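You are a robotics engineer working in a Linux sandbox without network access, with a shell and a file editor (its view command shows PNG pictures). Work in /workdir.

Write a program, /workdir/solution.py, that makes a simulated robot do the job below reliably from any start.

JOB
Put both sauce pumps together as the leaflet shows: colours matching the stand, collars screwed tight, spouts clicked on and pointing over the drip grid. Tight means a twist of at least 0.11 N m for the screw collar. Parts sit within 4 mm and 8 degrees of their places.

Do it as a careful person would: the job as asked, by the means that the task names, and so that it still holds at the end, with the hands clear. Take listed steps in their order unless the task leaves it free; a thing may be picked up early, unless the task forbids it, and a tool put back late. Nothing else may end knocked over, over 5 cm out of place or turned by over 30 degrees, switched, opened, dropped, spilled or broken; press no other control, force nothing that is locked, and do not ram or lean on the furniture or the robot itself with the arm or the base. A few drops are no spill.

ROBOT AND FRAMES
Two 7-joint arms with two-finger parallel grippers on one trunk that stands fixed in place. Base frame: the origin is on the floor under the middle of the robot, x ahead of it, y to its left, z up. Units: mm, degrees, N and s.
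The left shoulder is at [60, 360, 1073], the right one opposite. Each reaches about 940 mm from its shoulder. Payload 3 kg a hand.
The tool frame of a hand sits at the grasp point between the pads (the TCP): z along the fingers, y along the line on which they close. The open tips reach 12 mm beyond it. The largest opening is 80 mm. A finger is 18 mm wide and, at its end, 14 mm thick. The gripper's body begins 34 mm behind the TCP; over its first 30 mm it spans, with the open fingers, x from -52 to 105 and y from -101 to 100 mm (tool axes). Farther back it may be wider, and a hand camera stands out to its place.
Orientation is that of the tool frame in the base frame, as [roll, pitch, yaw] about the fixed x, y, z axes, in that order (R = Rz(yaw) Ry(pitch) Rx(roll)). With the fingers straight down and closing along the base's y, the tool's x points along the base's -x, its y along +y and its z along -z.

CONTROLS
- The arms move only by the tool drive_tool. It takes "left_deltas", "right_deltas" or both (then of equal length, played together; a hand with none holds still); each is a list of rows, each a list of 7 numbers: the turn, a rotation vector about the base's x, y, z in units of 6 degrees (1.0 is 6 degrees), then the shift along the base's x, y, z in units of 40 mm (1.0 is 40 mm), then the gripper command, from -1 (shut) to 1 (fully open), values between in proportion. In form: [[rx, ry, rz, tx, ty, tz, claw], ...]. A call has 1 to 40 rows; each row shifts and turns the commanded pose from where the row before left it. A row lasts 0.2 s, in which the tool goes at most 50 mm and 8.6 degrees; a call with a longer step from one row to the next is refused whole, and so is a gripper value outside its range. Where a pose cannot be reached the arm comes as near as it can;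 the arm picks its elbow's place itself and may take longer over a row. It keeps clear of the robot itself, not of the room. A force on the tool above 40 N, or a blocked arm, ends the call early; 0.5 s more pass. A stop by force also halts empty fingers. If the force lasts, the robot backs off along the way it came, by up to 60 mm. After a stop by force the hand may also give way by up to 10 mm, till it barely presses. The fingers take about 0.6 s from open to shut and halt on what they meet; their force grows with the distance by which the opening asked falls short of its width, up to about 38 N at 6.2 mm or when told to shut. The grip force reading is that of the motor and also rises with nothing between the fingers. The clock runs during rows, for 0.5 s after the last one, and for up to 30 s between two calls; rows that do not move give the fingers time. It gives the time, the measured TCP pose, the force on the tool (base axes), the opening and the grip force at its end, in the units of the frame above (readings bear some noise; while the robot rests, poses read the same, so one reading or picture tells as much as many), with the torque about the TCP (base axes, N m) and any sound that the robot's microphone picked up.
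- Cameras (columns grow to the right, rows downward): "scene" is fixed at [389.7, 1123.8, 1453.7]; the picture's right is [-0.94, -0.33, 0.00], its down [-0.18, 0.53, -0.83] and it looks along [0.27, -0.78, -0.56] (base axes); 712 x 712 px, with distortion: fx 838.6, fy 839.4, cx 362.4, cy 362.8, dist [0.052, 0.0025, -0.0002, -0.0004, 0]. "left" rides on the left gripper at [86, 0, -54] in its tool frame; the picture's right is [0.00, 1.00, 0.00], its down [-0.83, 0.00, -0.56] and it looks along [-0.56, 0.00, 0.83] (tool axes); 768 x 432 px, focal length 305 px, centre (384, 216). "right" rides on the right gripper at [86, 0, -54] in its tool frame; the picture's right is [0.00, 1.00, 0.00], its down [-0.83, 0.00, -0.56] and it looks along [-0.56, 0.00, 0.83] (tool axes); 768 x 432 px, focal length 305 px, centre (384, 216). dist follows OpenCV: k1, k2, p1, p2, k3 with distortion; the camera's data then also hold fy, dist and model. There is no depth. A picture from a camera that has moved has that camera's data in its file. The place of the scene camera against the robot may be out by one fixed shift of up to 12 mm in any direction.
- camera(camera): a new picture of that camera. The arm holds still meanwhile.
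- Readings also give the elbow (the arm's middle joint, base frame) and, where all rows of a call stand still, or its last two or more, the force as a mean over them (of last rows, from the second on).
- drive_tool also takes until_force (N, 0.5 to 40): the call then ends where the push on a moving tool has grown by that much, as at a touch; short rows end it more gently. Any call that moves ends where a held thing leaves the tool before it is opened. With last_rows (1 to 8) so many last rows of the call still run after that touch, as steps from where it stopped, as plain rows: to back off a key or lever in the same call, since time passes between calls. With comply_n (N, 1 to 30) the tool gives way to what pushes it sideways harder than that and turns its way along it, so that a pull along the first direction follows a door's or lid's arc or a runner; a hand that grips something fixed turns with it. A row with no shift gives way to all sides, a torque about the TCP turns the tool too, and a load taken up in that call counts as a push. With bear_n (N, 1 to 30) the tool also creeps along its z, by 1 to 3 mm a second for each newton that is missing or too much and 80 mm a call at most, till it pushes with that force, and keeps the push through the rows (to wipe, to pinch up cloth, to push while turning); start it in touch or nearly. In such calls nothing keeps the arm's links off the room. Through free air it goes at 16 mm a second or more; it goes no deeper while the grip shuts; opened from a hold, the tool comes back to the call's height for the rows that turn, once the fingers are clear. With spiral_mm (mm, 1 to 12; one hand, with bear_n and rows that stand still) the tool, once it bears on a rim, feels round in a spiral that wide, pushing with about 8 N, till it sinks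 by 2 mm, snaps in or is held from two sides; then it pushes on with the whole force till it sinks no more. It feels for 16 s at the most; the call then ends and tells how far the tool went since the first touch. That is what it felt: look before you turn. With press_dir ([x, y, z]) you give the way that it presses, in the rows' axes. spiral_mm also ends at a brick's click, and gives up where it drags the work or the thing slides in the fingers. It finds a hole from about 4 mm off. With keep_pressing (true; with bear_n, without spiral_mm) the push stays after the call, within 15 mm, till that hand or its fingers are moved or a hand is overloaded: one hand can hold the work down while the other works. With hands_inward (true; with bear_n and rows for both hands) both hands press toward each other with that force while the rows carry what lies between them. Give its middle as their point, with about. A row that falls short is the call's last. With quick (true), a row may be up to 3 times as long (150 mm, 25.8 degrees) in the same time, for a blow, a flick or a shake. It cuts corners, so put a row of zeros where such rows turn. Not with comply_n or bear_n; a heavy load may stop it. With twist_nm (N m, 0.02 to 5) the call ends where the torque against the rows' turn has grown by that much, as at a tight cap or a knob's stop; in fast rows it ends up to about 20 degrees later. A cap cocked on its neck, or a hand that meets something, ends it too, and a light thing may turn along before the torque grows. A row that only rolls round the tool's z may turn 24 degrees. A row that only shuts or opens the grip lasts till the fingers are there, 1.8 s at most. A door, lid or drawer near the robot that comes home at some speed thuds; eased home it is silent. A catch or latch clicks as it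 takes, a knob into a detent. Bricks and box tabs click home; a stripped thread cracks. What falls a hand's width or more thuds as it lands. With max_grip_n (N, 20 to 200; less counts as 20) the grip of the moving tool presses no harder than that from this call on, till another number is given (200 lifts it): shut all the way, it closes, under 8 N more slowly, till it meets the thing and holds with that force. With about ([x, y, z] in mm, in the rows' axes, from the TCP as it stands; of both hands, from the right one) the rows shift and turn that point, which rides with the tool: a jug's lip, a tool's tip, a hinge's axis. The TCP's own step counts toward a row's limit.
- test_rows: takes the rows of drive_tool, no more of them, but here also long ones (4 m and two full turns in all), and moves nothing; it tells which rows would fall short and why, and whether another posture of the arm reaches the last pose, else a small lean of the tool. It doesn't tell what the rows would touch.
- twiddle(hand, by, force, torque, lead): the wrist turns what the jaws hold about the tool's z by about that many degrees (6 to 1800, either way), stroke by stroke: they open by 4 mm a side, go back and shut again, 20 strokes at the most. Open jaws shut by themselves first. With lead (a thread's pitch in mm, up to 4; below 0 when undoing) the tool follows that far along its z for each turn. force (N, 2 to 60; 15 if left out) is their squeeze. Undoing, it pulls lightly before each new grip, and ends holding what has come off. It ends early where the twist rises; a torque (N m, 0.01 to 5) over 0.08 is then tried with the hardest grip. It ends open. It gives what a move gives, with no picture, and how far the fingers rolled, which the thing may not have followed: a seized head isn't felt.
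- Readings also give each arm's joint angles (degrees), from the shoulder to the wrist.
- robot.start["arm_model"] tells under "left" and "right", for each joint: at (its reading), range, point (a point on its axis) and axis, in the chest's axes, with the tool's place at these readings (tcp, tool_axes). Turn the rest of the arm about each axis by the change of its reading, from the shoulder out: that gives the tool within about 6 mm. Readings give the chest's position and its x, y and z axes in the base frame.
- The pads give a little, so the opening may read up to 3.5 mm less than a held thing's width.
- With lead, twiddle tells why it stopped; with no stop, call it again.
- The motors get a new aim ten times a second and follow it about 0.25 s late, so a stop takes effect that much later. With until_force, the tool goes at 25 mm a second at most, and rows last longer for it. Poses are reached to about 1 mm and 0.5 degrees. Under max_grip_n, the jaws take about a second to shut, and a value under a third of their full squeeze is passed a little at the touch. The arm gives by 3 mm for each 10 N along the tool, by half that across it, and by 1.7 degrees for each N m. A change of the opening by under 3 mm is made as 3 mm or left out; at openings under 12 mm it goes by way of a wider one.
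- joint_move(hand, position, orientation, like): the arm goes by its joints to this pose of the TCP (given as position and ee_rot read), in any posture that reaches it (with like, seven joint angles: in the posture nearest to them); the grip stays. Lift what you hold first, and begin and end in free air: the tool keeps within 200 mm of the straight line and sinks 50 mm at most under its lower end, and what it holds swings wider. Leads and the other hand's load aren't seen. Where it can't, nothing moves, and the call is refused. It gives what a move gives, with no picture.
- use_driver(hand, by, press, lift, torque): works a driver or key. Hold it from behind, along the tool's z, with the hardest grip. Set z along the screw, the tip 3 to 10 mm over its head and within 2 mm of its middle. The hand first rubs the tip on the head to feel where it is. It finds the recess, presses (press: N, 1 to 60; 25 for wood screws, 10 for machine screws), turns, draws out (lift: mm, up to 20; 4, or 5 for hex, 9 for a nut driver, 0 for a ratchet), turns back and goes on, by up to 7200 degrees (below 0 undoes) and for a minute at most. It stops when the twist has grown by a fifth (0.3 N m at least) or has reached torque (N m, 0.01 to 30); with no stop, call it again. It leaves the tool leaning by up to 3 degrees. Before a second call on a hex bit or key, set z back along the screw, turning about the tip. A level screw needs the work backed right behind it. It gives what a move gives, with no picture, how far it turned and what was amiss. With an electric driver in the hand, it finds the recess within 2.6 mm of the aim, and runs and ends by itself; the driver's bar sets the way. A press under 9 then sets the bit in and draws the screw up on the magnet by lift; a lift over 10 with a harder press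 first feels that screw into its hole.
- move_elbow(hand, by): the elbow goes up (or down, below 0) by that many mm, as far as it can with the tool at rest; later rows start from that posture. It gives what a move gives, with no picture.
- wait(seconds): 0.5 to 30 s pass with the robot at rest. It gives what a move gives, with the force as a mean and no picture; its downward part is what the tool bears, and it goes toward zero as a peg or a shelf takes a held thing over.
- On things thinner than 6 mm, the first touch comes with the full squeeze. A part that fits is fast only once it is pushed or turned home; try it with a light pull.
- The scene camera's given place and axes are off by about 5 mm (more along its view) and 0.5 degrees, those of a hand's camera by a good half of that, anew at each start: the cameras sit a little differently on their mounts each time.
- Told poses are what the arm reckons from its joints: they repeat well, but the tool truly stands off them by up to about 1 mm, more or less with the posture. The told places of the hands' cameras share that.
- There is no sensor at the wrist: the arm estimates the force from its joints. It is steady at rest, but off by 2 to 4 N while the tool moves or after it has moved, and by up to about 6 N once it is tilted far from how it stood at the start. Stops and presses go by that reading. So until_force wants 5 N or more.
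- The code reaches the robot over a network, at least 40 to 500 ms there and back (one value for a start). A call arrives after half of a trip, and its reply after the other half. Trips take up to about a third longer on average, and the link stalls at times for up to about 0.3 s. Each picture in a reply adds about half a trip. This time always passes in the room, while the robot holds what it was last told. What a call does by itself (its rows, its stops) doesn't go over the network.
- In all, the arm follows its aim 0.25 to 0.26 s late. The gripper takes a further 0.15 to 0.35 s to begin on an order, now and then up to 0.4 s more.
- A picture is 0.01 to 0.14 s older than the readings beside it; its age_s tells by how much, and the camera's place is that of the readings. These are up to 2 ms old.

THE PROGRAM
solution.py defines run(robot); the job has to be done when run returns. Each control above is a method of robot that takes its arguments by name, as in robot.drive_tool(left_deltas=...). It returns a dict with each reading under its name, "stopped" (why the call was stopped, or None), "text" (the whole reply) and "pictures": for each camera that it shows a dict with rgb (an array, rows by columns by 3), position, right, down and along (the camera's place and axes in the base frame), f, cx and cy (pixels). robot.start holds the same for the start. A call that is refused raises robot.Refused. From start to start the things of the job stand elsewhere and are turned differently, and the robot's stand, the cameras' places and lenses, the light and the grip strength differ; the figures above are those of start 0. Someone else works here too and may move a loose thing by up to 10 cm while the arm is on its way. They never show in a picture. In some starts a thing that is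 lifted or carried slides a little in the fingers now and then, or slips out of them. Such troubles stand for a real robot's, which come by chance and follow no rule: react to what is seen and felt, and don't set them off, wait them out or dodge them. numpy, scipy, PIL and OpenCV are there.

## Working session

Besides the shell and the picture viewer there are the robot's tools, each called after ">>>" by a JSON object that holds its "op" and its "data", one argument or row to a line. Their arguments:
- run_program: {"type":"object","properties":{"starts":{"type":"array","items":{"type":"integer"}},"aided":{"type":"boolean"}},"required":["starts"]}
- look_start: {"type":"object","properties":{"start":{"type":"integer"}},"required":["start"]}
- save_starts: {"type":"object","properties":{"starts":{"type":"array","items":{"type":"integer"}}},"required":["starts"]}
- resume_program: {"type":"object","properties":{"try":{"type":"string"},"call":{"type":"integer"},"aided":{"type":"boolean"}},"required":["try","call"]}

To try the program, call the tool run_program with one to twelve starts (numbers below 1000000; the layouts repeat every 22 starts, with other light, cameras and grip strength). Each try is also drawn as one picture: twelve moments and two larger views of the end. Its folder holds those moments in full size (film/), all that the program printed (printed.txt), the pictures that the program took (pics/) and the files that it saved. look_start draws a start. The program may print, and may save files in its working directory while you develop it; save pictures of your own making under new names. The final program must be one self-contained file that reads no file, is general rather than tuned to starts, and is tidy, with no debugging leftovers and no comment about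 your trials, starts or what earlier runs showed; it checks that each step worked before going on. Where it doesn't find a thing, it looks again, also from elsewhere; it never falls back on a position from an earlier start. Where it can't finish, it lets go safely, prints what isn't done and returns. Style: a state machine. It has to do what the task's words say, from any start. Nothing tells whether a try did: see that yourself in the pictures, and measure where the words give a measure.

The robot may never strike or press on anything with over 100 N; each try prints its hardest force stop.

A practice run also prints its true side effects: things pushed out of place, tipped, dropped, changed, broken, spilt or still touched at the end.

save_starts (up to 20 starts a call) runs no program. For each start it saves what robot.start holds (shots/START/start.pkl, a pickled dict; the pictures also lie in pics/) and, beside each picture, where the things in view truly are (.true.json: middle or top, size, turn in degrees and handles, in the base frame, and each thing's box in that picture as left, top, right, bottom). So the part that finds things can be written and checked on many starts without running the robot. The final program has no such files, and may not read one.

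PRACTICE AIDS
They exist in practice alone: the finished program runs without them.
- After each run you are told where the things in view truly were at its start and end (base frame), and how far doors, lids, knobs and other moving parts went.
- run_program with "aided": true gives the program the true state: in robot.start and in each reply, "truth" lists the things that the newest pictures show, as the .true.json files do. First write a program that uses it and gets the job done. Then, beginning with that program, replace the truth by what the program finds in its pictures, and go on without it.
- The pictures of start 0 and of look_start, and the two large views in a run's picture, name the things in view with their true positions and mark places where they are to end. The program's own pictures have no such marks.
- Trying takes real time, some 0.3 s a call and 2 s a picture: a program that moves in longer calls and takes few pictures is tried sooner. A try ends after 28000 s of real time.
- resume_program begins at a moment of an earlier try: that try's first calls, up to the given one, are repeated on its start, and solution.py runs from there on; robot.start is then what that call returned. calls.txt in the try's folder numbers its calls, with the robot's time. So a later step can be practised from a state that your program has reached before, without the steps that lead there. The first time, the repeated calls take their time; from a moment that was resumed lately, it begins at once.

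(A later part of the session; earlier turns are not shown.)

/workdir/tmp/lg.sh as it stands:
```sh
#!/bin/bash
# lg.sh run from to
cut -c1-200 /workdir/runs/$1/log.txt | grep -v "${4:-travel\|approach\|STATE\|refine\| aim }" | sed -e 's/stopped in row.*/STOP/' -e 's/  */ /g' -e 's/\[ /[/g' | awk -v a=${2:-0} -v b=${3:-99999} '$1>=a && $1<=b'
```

View /workdir/tmp/m.png

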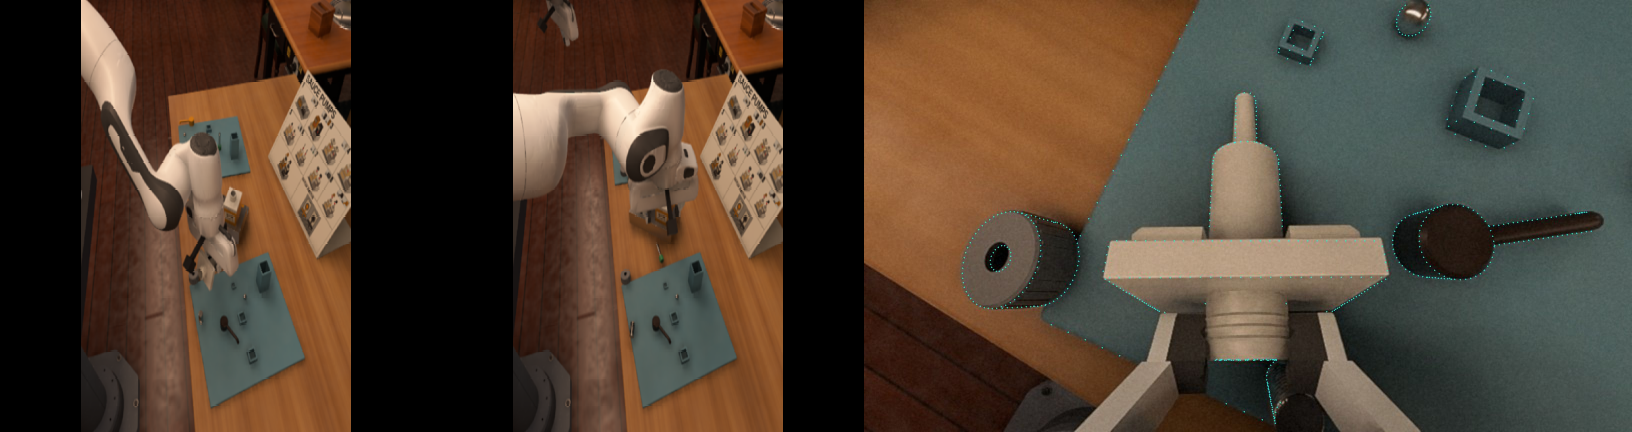

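```bash
cd /workdir && tmp/lg.sh 020_start10 195 300 'approach\|STATE\|travel\| aim' | cut -c1-150 | head -44; echo; tmp/lg.sh 020_start7 0 260 'approach\|STATE\|travel\| aim' | grep -B12 -A14 "did not" | cut -c1-150
```

```text
199 #98 -> sesame oil jar@[889.6 386.9 792.6] T0.7 err[-0.4 1.9 -0.4] T0 0.82 0.48 <47>
202 #100 -> sesame oil jar@[889.5 386.8 792.2] T0.6 err[-0.5 1.8 -0.8] T0 0.75 0.36 <48>
209 #104 closed 69.80 70
209 #105 load sesame oil jar@[889.6 386.5 791.7] T0.5 err[-0.4 1.5 -1.3] T1 sup0.30->0.62 d[-0.5 -1. -0.9] r[-0.4 -0.2 0. ] gap69.8 <49>
209 #105 follow 1.06 0.30 0.57 [0.6 -0.8 0.3] [0. 0.1 -0.2]
215 #109 load sesame oil jar@[717.2 241.2 909.4] T0.2 err[0.2 1.2 -1.6] T1 sup0.35->0.74 d[0.1 -0.4 -1.2] r[-1.4 -0.1 -0.8] gap69.8 <50>
215 #109 follow 0.89 0.35 0.64 [0.6 -0.6 0.3] [0.1 0. -0.3]
215 #109 track [760.3 218.6 740.2] -6.97 0.87
219 #111 load sesame oil jar@[716.8 243.3 862.6] T0.1 err[-0.2 1.3 -1.4] T1 sup0.37->0.71 d[0.4 -0.2 -1.3] r[-1.6 0. -1.1] gap69.8 <51>
219 #111 follow 3.45 0.37 0.62 [-0.5 0.2 3.4] [0.3 -0.5 -0.2]
219 #111 SLID
219 #111 track [760.6 218.6 739.7] -6.67 0.77
221 #113 load sesame oil jar@[717.3 244. 844.9] T0.5 err[0.3 1. 1.9] T1 sup0.61->0.69 d[0.1 0.3 0.1] r[-0.9 0.2 -0.9] gap69.8 <52>
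221 #113 follow 0.28 0.61 0.62 [-0.1 0.1 0.1] [0.2 0.1 -0. ]
221 #113 track [760.6 218.9 739.4] -6.61 0.77
226 #115 touch [717.5 243.8 820.7] [-0.6 0.2 -0.3]
228 #116 touch [717.7 243.7 820.6] [-1. 0.2 0.4]
228 #116 inserted 2.92 [-1. 0.2 0.4] STOP
230 #117 SETBACK the sesame oil jar did not go in
233 #120 load sesame oil jar@[717.6 243.7 909.2] T0.2 err[0.6 0.7 1.2] T1 sup0.24->0.79 d[-1.9 -0.5 0.9] r[-1.2 -1.2 -1.2] gap69.8 <53>
233 #120 follow 1.89 0.24 0.69 [0.9 0.1 0.4] [0.2 -1.6 0.1]
233 #120 track [760.2 218.3 740.1] -7.05 0.86
236 #122 load sesame oil jar@[717.8 243.6 862.9] T0.2 err[0.8 0.6 1.9] T1 sup0.26->0.74 d[-0.5 0.4 -0.7] r[-0.8 -1.4 -0.8] gap69.8 <54>
236 #122 follow 1.76 0.26 0.68 [0.8 0.1 0.4] [0.2 -1.5 0. ]
236 #122 track [760.3 218.9 739.3] -6.61 0.78
238 #124 load sesame oil jar@[717.2 243.8 844.2] T0.2 err[1.2 0.8 2.2] T1 sup0.27->0.75 d[-0.5 0.4 -0.5] r[-0.8 -1.2 -0.8] gap69.8 <55>
238 #124 follow 1.45 0.27 0.68 [0.6 0.1 0.2] [0.2 -1.2 0. ]
238 #124 track [760.8 219.1 739.4] -6.61 0.75
244 #126 touch [717.2 244.2 820.7] [-0.6 -0.7 1.1]
245 #127 touch [717.3 244.1 820.6] [-0.3 -0.6 0.7]
245 #127 inserted 2.88 [-0.3 -0.6 0.7] STOP
248 #128 SETBACK the sesame oil jar did not go in
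250 #131 load sesame oil jar@[717.2 244. 909.4] T0.2 err[1.2 1. 1.4] T0 sup0.26->0.78 d[-2. -0.6 0.9] r[-1.2 -1.1 -1.2] gap69.8 <56>
250 #131 follow 1.88 0.26 0.73 [0.9 0. 0.4] [0.2 -1.5 0.1]
250 #131 track [760. 218.5 740.3] -7.10 0.85
254 #133 load sesame oil jar@[715.9 244.1 864. ] T0.2 err[0.9 1.1 2. ] T0 sup0.24->0.73 d[-0.5 0.3 -0.8] r[-0.8 -1.4 -0.8] gap69.8 <57>
254 #133 follow 1.78 0.24 0.68 [0.8 0.1 0.4] [0.2 -1.5 0. ]
254 #133 track [760.7 219. 739.4] -6.66 0.77
256 #135 load sesame oil jar@[715.9 244. 844. ] T0.4 err[0.9 1. 2. ] T1 sup0.29->0.77 d[-0.3 0.5 -0.7] r[-0.8 -1.2 -0.8] gap69.8 <58>
256 #135 follow 1.49 0.29 0.71 [0.6 0.2 0.4] [0.3 -1.2 0.1]
256 #135 track [760.2 218.7 739.6] -6.65 0.74
259 #137 touch [715.2 245.1 862. ] [0.6 -0.1 -0.8]
260 #138 touch [715.6 244.4 861.4] [-0.1 0.5 -0.7]
260 #138 inserted 43.43 [-0.1 0.5 -0.7] STOP

154 #87 load soy sauce jar@[690.1 136.9 909.3] T0.3 err[-0.9 0.9 -0.7] T1 sup0.39->0.68 d[0.8 -0.6 -1.1] r[0.6 0.3 0.4] gap69.6 <33>
154 #87 follow 1.45 0.39 0.65 [-0.5 -0.4 1.2] [-0.2 0.3 -0.1]
154 #87 track [737. 154.2 740.4] 175.83 0.85
158 #89 load soy sauce jar@[688.2 139.4 863.6] T0.3 err[-1.8 0.4 -0.4] T1 sup0.36->0.58 d[0.7 -0. -1.1] r[-0.4 0.3 0. ] gap69.6 <34>
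158 #89 follow 1.33 0.36 0.57 [-0.4 -0.3 1.2] [-0.1 0.2 -0.1]
158 #89 track [737.1 154.1 740.9] 175.78 0.78
159 #91 load soy sauce jar@[689.5 137.4 845.6] T0.3 err[-1.5 0.4 -0.4] T1 sup0.36->0.59 d[0.7 -0.5 -1.2] r[0.5 0.3 0.2] gap69.6 <35>
159 #91 follow 1.47 0.36 0.57 [-0.3 -0.3 1.4] [-0.1 0.2 -0. ]
159 #91 track [737.1 154.1 741.2] 175.75 0.75
162 #93 touch [690.4 137.8 864.9] [1.1 1.3 0.5]
163 #94 touch [690.9 138.3 864.8] [-1.4 0. 0.5]
163 #94 inserted 40.51 [-1.4 0. 0.5] STOP
165 #95 SETBACK the soy sauce jar did not go in
167 #98 load soy sauce jar@[689. 137.8 910.1] T0.3 err[-2. 0.8 0.1] T1 sup0.36->0.74 d[0.8 -0.7 -1.2] r[0.7 0.4 0.3] gap69.6 <36>
167 #98 follow 1.56 0.36 0.72 [-0.6 -0.5 1.2] [-0.3 0.4 -0. ]
167 #98 track [736.8 154. 740.4] 175.78 0.87
170 #100 load soy sauce jar@[689.3 137.3 863.4] T0.2 err[-1.7 0.3 -0.6] T1 sup0.35->0.64 d[0.6 -0. -1.1] r[-0.4 0.3 -0.3] gap69.6 <37>
170 #100 follow 1.30 0.35 0.63 [-0.3 -0.2 1.2] [0. 0.2 0. ]
170 #100 track [736.9 154.1 740.9] 175.68 0.76
172 #102 load soy sauce jar@[689.4 137.1 844.9] T0.2 err[-1.6 0.1 -0.1] T1 sup0.35->0.68 d[0.8 -0.6 -1.3] r[0.6 0.3 0.1] gap69.6 <38>
172 #102 follow 1.54 0.35 0.65 [-0.4 -0.4 1.4] [-0.2 0.2 -0. ]
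172 #102 track [736.9 153.9 741. ] 175.60 0.76
177 #104 touch [689.7 138.2 823. ] [1.7 -1.3 2.3]
178 #105 touch [689.7 138.1 822.9] [1.9 -2.2 0.9]
178 #105 inserted -1.15 [1.9 -2.2 0.9] STOP
193 #114 track [737.1 154.2 740.3] 175.66 0.65
193 #114 inspect soy sauce jar@[690.4 139.2 793.1] T0.8 err[0.4 1.2 0.1] T0 0.83 [-1.1 -1.7 7.9] 0.07 <39> <40>
```

```bash
cd /workdir && grep -n "did not go in" runs/020_start{8,9,2}/log.txt | cut -d' ' -f1,2,5,6 | sed -e 's/runs.020_//' -e 's/.log.txt:[0-9]*//' | tr '\n' ';'; echo; tmp/lg.sh 020_start9 640 770 'approach\|STATE\|travel\| aim\|follow' | cut -c1-150 | tail -36
```

```text
start8:177 #94 soy sauce;start8:243 #135 barrel did;start8:259 #147 barrel did;start8:274 #159 barrel did;start8:290 #171 barrel did;start8:865 #540 collar did;start8:878 #550 collar did;start8:891 #560 collar did;start8:909 #570 collar did;start8:960 #604 collar did;start8:979 #614 collar did;start9:702 #396 collar did;start9:719 #407 collar did;start9:737 #418 collar did;start9:760 #433 collar did;start9:827 #468 collar did;start9:845 #479 collar did;start9:864 #490 collar did;start2:1119 #506 sesame oil;start2:1133 #516 sesame oil;start2:1148 #526 sesame oil;start2:1162 #536 sesame oil;
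700 #395 touch [773.8 185.6 906.1] [-1. 0.8 0.6]
700 #395 inserted 25.87 [-1. 0.8 0.6] STOP
702 #396 SETBACK the collar did not go in
704 #398 load collar@[769. 183.9 968.2] T0.1 err[2. -0.1 -2.8] T32 sup0.22->0.25 d[1.5 -0.5 -0.8] r[-0.5 -3. -0. ] gap36.7 <118>
704 #398 track [725.4 207.3 740.6] 173.26 0.83
707 #400 load collar@[772. 187.3 945.5] T0.1 err[2. 0.3 -2.5] T32 sup0.17->0.27 d[-1.4 1.1 0.1] r[0. -2.5 -0. ] gap36.7 <119>
707 #400 track [725.3 207.1 740.5] 173.36 0.84
710 #402 load collar@[770.3 185.7 928.3] T0.5 err[2.3 0.7 -2.7] T32 sup0.16->0.29 d[-1.3 -0.9 -0.3] r[0.3 -1.4 0. ] gap36.7 <120>
710 #402 track [725.2 207.1 740.6] 173.41 0.82
715 #405 touch [771.1 185.9 908.2] [-0.2 -0.2 3.3]
717 #406 touch [770.3 185.7 907.9] [0.3 -1.2 4. ]
717 #406 inserted 28.10 [0.3 -1.2 4. ] STOP
719 #407 SETBACK the collar did not go in
722 #409 load collar@[768.8 183.3 967.4] T0.2 err[-0.2 2.3 -2.6] T32 sup0.16->0.18 d[-1.1 0.7 -0.3] r[-0.1 -0. -0. ] gap36.7 <121>
722 #409 track [725.6 207.6 740.9] 173.52 0.75
725 #411 load collar@[770.5 185.7 946.3] T0.2 err[-0.5 2.7 -2.7] T32 sup0.13->0.15 d[0.2 -0.5 -1. ] r[-0.1 -1. -0. ] gap36.7 <122>
725 #411 track [725.2 207.7 741.2] 173.57 0.73
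728 #413 load collar@[770.3 187.2 927.4] T0.2 err[-0.7 2.2 -2.6] T32 sup0.13->0.21 d[1.2 1.1 -0. ] r[0.1 0.3 0. ] gap36.7 <123>
728 #413 track [725.6 207.8 741.1] 173.59 0.76
733 #416 touch [771.7 186.4 906. ] [0.2 0.1 2.9]
735 #417 touch [770.6 186.7 905.6] [-0.7 -0.9 1.7]
735 #417 inserted 25.25 [-0.7 -0.9 1.7] STOP
737 #418 SETBACK the collar did not go in
740 #420 load collar@[769. 184.4 968.1] T0.3 err[-2. 1.4 -2.9] T32 sup0.13->0.15 d[0.3 -0.9 -1. ] r[0.1 -2.9 0. ] gap36.7 <124>
740 #420 SLID
740 #420 track [725.2 207.6 740.8] 173.63 0.77
744 #423 load collar@[767.8 187.4 951.5] T7.2 err[0.8 -0.6 -1.5] T12 sup0.48->0.68 d[1.5 0.1 -1. ] r[0.1 -5.4 0.1] gap36.7 <125>
744 #423 track [725.8 207.3 740.7] 173.58 0.84
748 #426 load collar@[765.2 188.2 947.1] T6.4 err[1.2 -0.8 -0.9] T12 sup0.47->0.69 d[1.5 0.1 -1. ] r[0. -5.6 0.1] gap36.7 <126>
748 #426 track [725.8 207.2 740.7] 173.57 0.84
757 #431 touch [761.7 186.4 906.8] [-1.5 -0.2 6.4]
758 #432 touch [762.6 185.8 906.5] [-1.9 -0.2 5.8]
758 #432 inserted 27.73 [-1.9 -0.2 5.8] STOP
760 #433 SETBACK the collar did not go in
760 #433 refused 3 [17.3 66.2 -5. 28.6 -2.1 105.7 -18.8] [35.8 38.8 2.1 95.9 0.1 18.2 -183. ]
769 #437 load collar@[665.7 -108. 874.6] T0.5 err[-1.3 1. -0.4] T6 sup0.52->0.71 d[0.8 0.1 -0.8] r[0.2 -1.7 0.1] gap36.7 <127>
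```

```bash
cd /workdir && wc -l src/*.py dev.py && ls runs | tail -30
```

```text
    11 src/a_head.py
   211 src/b_geometry.py
    43 src/c_shapes.py
    73 src/d_kinematics.py
   210 src/e_views.py
   303 src/f_finding.py
   135 src/g_kinds.py
   205 src/h_planning.py
   273 src/i_scene.py
   134 src/j_arm.py
   390 src/k_job.py
    68 dev.py
  2056 total
017_start107
017_start108
017_start109
017_start110
017_start111
017_start112
017_start113
017_start114
017_start115
018_start116
018_start117
018_start118
018_start119
018_start120
018_start121
019_start0
019_start12
019_start14
019_start19
020_start1
020_start10
020_start18
020_start2
020_start3
020_start4
020_start5
020_start6
020_start7
020_start8
020_start9
```

```bash
cd /workdir && cat src/a_head.py src/b_geometry.py src/c_shapes.py src/d_kinematics.py
```

```text
"""Assembles two sauce pumps on their stand with a two-armed robot."""
import collections
import itertools

import cv2
import numpy as np
from scipy import ndimage
from scipy.spatial.transform import Rotation

X, Y, Z = np.eye(3)
HANDS = ("left", "right")


# --------------------------------------------------------------------------
# Poses and convex solids
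# --------------------------------------------------------------------------

def unit(v):
    v = np.asarray(v, float)
    return v / np.maximum(np.linalg.norm(v, axis=-1, keepdims=True), 1e-12)


def turn(axis, degrees):
    return Rotation.from_rotvec(np.asarray(axis, float) * degrees, degrees=True).as_matrix()


def rotation_vector(matrix):
    return Rotation.from_matrix(matrix).as_rotvec(degrees=True)


def angle_between(a, b):
    return float(np.degrees(np.arccos(np.clip(unit(a) @ unit(b), -1, 1))))


def align(a, b):
    """The smallest rotation that takes direction a to direction b."""
    return turn(unit(np.cross(a, b)), angle_between(a, b))


def heading(v):
    return float(np.degrees(np.arctan2(v[1], v[0])))


def wrap(degrees):
    return (degrees + 180) % 360 - 180


def across(axis):
    u = unit(np.cross(axis, X if abs(axis[0]) < 0.9 else Y))
    return u, np.cross(axis, u)


class Pose:
    def __init__(self, position=(0, 0, 0), rotation=np.eye(3)):
        self.p = np.array(position, float)
        self.R = np.array(rotation, float)

    def __matmul__(self, other):
        return Pose(self(other.p), self.R @ other.R)

    def __call__(self, points):
        return np.asarray(points, float) @ self.R.T + self.p

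    def local(self, points):
        return (np.asarray(points, float) - self.p) @ self.R

    def inverse(self):
        return Pose(-self.R.T @ self.p, self.R.T)

    def shifted(self, shift):
        return Pose(self.p + shift, self.R)

    def turned(self, rotation, about):
        return Pose(about + rotation @ (self.p - about), rotation @ self.R)

    @property
    def axis(self):
        return self.R[:, 2]


def placed(points, places, rotations):
    """The points of one body at each of many poses."""
    return points @ rotations.transpose(0, 2, 1) + places[:, None]


def line(a, b, step):
    """Evenly spaced samples of a straight edge: rows of point and tangent."""
    a, b = np.asarray(a, float), np.asarray(b, float)
    count = max(2, round(np.linalg.norm(b - a) / step + 0.01))
    share = (np.arange(count)[:, None] + 0.75) / (count + 0.5)
    return np.hstack([a + share * (b - a), np.tile(unit(b - a), (count, 1))])


def polygon(corners, step):
    return np.vstack([line(a, b, step) for a, b in zip(corners, np.roll(corners, -1, 0))])


def rectangle(x, y, z, step):
    return polygon([(x[0], y[0], z), (x[1], y[0], z), (x[1], y[1], z), (x[0], y[1], z)], step)


def circle(centre, axis, radius, step):
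    u, v = across(axis)
    angles = np.linspace(0, 2 * np.pi, max(10, round(2 * np.pi * radius / step)), endpoint=False)[:, None]
    return np.hstack([centre + radius * (np.cos(angles) * u + np.sin(angles) * v),
                      np.cos(angles) * v - np.sin(angles) * u])


class Solid:
    """A convex body, bounded by the planes normals . p <= offsets."""

    def __init__(self, normals, corners):
        self.normals = unit(normals)
        self.corners = np.asarray(corners, float)
        self.offsets = (self.corners @ self.normals.T).max(0)

    def distance(self, points):
        return (points @ self.normals.T - self.offsets).max(-1)

    def hides(self, eye, points, grow):
        room = self.offsets + grow - self.normals @ eye
        rate = (points - eye) @ self.normals.T
        share = room / np.where(np.abs(rate) < 1e-9, 1e-9, rate)
        enter = np.where(rate < -1e-9, share, 0).max(1)
        leave = np.where(rate >= -1e-9, share, 1).min(1)
        return np.maximum(enter, 0) < np.minimum(leave, 1)

    def edges(self, step):
        return np.zeros((0, 6))

    def limbs(self, eye, step):
        """The outlines of curved faces, which depend on the eye's place."""
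        return np.zeros((0, 6))


class Box(Solid):
    def __init__(self, x, y, z):
        self.spans = x, y, z
        super().__init__(np.vstack([np.eye(3), -np.eye(3)]), list(itertools.product(x, y, z)))

    def edges(self, step):
        x, y, z = self.spans
        return np.vstack([rectangle(x, y, level, step) for level in z]
                         + [line((a, b, z[0]), (a, b, z[1]), step) for a in x for b in y])


class Round(Solid):
    """A cylinder or the frustum of a cone, between two points or two heights."""

    def __init__(self, start, end, radius, end_radius=None, rims=(0, 1)):
        self.ends = [np.array(e, float) if np.ndim(e) else e * Z for e in (start, end)]
        self.radii = radius, radius if end_radius is None else end_radius
        self.rims = rims
        self.axis = unit(self.ends[1] - self.ends[0])
        self.slope = (self.radii[0] - self.radii[1]) / np.linalg.norm(self.ends[1] - self.ends[0])
        u, v = across(self.axis)
        angles = np.radians(np.arange(0, 360, 11.25))[:, None]
        spokes = np.cos(angles) * u + np.sin(angles) * v
        super().__init__(np.vstack([spokes[1::2] + self.slope * self.axis, self.axis, -self.axis]),
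                         np.vstack([e + r * spokes[::2] for e, r in zip(self.ends, self.radii)]))

    def edges(self, step):
        return np.vstack([np.zeros((0, 6))]
                         + [circle(self.ends[i], self.axis, self.radii[i], step) for i in self.rims])

    def limbs(self, eye, step):
        offset = eye - self.ends[0]
        height = offset @ self.axis
        radial = offset - height * self.axis
        cosine = (self.radii[0] - self.slope * height) / max(np.linalg.norm(radial), 1e-6)
        if abs(cosine) >= 1:
            return np.zeros((0, 6))
        u = unit(radial)
        v = np.cross(self.axis, u) * np.sqrt(1 - cosine ** 2)
        return np.vstack([line(self.ends[0] + self.radii[0] * s, self.ends[1] + self.radii[1] * s, step)
                          for s in (cosine * u + v, cosine * u - v)])


class Sphere(Solid):
    def __init__(self, centre, radius):
        self.centre, self.radius = np.array(centre, float), radius
        spokes = unit([s for s in itertools.product((-1, 0, 1), repeat=3) if any(s)])
        super().__init__(spokes, self.centre + radius * spokes)
        self.offsets -= 0.12 * radius

    def distance(self, points):
        return np.linalg.norm(points - self.centre, axis=-1) - self.radius

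    def limbs(self, eye, step):
        sine = self.radius / np.linalg.norm(eye - self.centre)
        toward = unit(eye - self.centre)
        return circle(self.centre + self.radius * sine * toward, toward,
                      self.radius * np.sqrt(1 - sine ** 2), step)


class Shape:
    """A thing's solids, and the further edges (marks) that show on their faces."""

    def __init__(self, solids, step, marks=(), plain=()):
        self.solids = list(solids) + list(plain)
        self.outlined = list(solids)
        self.step = step
        self.edges = np.vstack([s.edges(step) for s in solids] + list(marks))
        self.corners = np.vstack([s.corners for s in self.solids])
        self.middle = (self.corners.min(0) + self.corners.max(0)) / 2
        self.radius = np.linalg.norm(self.corners - self.middle, axis=1).max()

    def distance(self, points):
        return np.min([s.distance(points) for s in self.solids], 0)

    def hides(self, eye, points, grow):
        rays = unit(points - eye)
        near = np.linalg.norm(np.cross(rays, self.middle - eye), axis=1) < self.radius + 2 * abs(grow)
        hidden = np.zeros(len(points), bool)
        if near.any():
            hidden[near] = np.any([s.hides(eye, points[near], grow) for s in self.solids], 0)
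        return hidden

    def outline(self, eye):
        """The edge samples that an eye (in the thing's frame) can see."""
        samples = np.vstack([self.edges] + [s.limbs(eye, self.step) for s in self.outlined])
        return samples[~self.hides(eye, samples[:, :3], -0.12)]


# --------------------------------------------------------------------------
# The things' shapes (mm; the origin is at the foot, z runs up the axis)
# --------------------------------------------------------------------------

TABLE = 740.0
MAT = TABLE + 8
POCKET_X, POCKET_Y = 46.0, 20.0
HOLDERS = ((100, 60, 18.5, 14.5, 84), (-5, 90, 8, 5.25, 14), (-5, 0, 13, 9, 20), (-5, -90, 14, 10, 20))


def span(half, middle=0):
    return middle - half, middle + half


def rack_shape(side):
    holders = [Box(span(outer, x), span(outer, side * y), (8, top)) for x, y, outer, _, top in HOLDERS]
    mouths = [rectangle(span(inner, x), span(inner, side * y), top, 6) for x, y, _, inner, top in HOLDERS]
    return Shape([Box(span(165), span(145), (0, 8))] + holders, 8, mouths)


RACKS = rack_shape(1), rack_shape(-1)
STAND = Shape([Box(span(95), (-30, 70), (0, 50)), Box(span(95), (-70, -30), (0, 6))], 5,
              [rectangle(span(28.75, x), span(36, POCKET_Y), 50, 4) for x in span(POCKET_X)]
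              + [rectangle(span(36, x), (-30, -20), 50.01, 5) for x in span(POCKET_X)])
LEAFLET = Shape([Solid([X, -X, -Z, (0, 265, 58), (0, -265, 130)],
                       [(x, y, z) for x in span(210) for y, z in ((-92, 0), (96, 0), (38, 265))])], 10,
                [polygon([(-210, -92, 0), (210, -92, 0), (210, 38, 265), (-210, 38, 265)], 10)])
JAR = Shape([Box(span(28), span(35), (1.5, 90))], 4,
            [rectangle(span(25.7), span(32.7), 90, 4)]
            + [polygon([(-22.5, y, 53), (22.5, y, 53), (22.5, y, 80), (-22.5, y, 80)], 4) for y in span(35)],
            plain=[Box(span(26), span(33), (0, 1.5))])
BARREL = Shape([Round(0, 28, 4.5), Round(28, 34, 4.5, 13.2, rims=(1,)), Round(34, 74.4, 13.2, rims=()),
                Box(span(28), span(35), (78.4, 88)), Round(88, 106, 13, rims=(1,))], 2.5,
               [circle(106 * Z, Z, 9.7, 2.5)], plain=[Box(span(25), span(32), (74.4, 78.4))])
BALL = Shape([Sphere((0, 0, 7), 7)], 1.5)
SPRING = Shape([Round(0, 34, 7.6)], 1.5)
PLUNGER = Shape([Round(0, 16, 8.3), Round(16, 61.7, 4.85, rims=()), Round(61.7, 63.5, 4.85, 3.6, rims=(1,))], 1.5)
COLLAR = Shape([Round(0, 18.7, 18.3)], 2, [circle(18.7 * Z, Z, 4.8, 1.5), circle(0 * Z, Z, 14.5, 2)])
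SPOUT = Shape([Round(0, 20.4, 14), Round(20.4, 22, 14, 12.5, rims=()),
               Round((0, -12, 15.8), (0, -58, 15.8), 3.75, rims=()),
               Round((0, -58, 15.8), (0, -64, 6.7), 3.75, rims=(1,))], 2, [circle(0 * Z, Z, 5, 1.5)])


# --------------------------------------------------------------------------
# The arms' kinematics
# --------------------------------------------------------------------------

SHOULDERS = {"left": np.array([60.0, 360, 1073]), "right": np.array([60.0, -360, 1073])}
JOINT_SIGNS = {"left": np.array([-1, 1, -1, 1, -1, 1, -1]), "right": np.ones(7)}
JOINT_RANGES = np.array([(-164, 164), (-99, 99), (-164, 164), (6, 174), (-164, 164), (-33, 179), (-209, 119)])
UPPER_ARM, FOREARM, WRIST = np.array([(82.5, 0, 316), (-82.5, 0, 384), (-88, 0, 207)])
LONGEST_STRETCH = 715.0
DOWN = np.diag([-1.0, 1, -1])


def turns(axis, radians):
    """A stack of rotations about the y (1) or the z (2) axis."""
    i, j = (axis + 1) % 3, (axis + 2) % 3
    out = np.zeros(np.shape(radians) + (3, 3))
    out[..., axis, axis] = 1
    out[..., i, i] = out[..., j, j] = np.cos(radians)
    out[..., j, i] = np.sin(radians)
    out[..., i, j] = -out[..., j, i]
    return out


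def forward(hand, joints):
    """Elbows, wrists, the wrists' hinge axes and the tool's places and rotations for rows of joint angles."""
    q = np.radians(joints * JOINT_SIGNS[hand]).T
    upper = turns(2, q[0]) @ turns(1, q[1]) @ turns(2, q[2])
    lower = upper @ turns(1, q[3])
    end = lower @ turns(2, q[4]) @ turns(1, q[5])
    elbow = SHOULDERS[hand] + upper @ UPPER_ARM
    wrist = elbow + lower @ FOREARM
    return elbow, wrist, end[..., 1], wrist + end @ WRIST, end @ turns(2, q[6])


def postures(hand, places, rotations):
    """For each tool pose the most comfortable joint angles and their strain (infinite if out of reach)."""
    rolls = np.radians(np.arange(-199, 110, 4.0)) * JOINT_SIGNS[hand][6]
    reach = np.einsum("nij,ni->nj", rotations, places - SHOULDERS[hand])
    wrist = np.einsum("kij,nj->nki", turns(2, rolls), reach) - WRIST
    stretch = np.linalg.norm(wrist, axis=2)
    a, b = np.linalg.norm(UPPER_ARM), np.linalg.norm(FOREARM)
    slant, bend = np.arctan2(UPPER_ARM[0], UPPER_ARM[2]), np.arctan2(FOREARM[0], FOREARM[2])
    q4 = slant - bend + np.arccos(np.clip((stretch ** 2 - a * a - b * b) / (2 * a * b), -1, 1))
    side, ahead = a * np.sin(slant - q4) + FOREARM[0], a * np.cos(slant - q4) + FOREARM[2]
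    pose, roll = np.nonzero((stretch < LONGEST_STRETCH) & (np.abs(wrist[..., 1]) < np.abs(side)))
    pose, roll = np.tile(pose, 2), np.tile(roll, 2)
    wrist, stretch, q4, side, ahead = (v[pose, roll] for v in (wrist, stretch, q4, side, ahead))
    q5 = np.arcsin(-wrist[:, 1] / side)
    q5[len(q5) // 2:] = np.pi - q5[len(q5) // 2:]
    q6 = np.arctan2(side * np.cos(q5), ahead) - np.arctan2(wrist[:, 0], wrist[:, 2])
    upper = rotations[pose] @ turns(2, -rolls[roll]) @ turns(1, -q6) @ turns(2, -q5) @ turns(1, -q4)
    flip = np.where(upper[:, 2, 0] > 0, -1, 1)
    joints = wrap(np.degrees(np.stack([np.arctan2(flip * upper[:, 1, 2], flip * upper[:, 0, 2]),
                                       flip * np.arccos(np.clip(upper[:, 2, 2], -1, 1)),
                                       np.arctan2(flip * upper[:, 2, 1], -flip * upper[:, 2, 0]),
                                       q4, q5, q6, q6], 1)))
    joints[:, 6] = np.degrees(rolls[roll])
    joints *= JOINT_SIGNS[hand]
    room = np.minimum(joints - JOINT_RANGES[:, 0], JOINT_RANGES[:, 1] - joints)
    strain = (4 * upper[:, 2, 1] ** 2 + (joints[:, 2] / 120) ** 2 + (joints[:, 4] / 90) ** 2
              + (np.maximum(stretch - 670, 0) / 35) ** 4 + (np.maximum(28 - room, 0) ** 2).sum(1) / 500)
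    strain[(room.min(1) < 8) | (upper[:, 2] @ UPPER_ARM < -100)] = np.inf
    order = np.argsort(-strain)
    best, least = np.zeros((len(places), 7)), np.full(len(places), np.inf)
    best[pose[order]], least[pose[order]] = joints[order], strain[order]
    return best, least


def posture(hand, pose):
    joints, strain = postures(hand, pose.p[None], pose.R[None])
    return joints[0] if np.isfinite(strain[0]) else None
```

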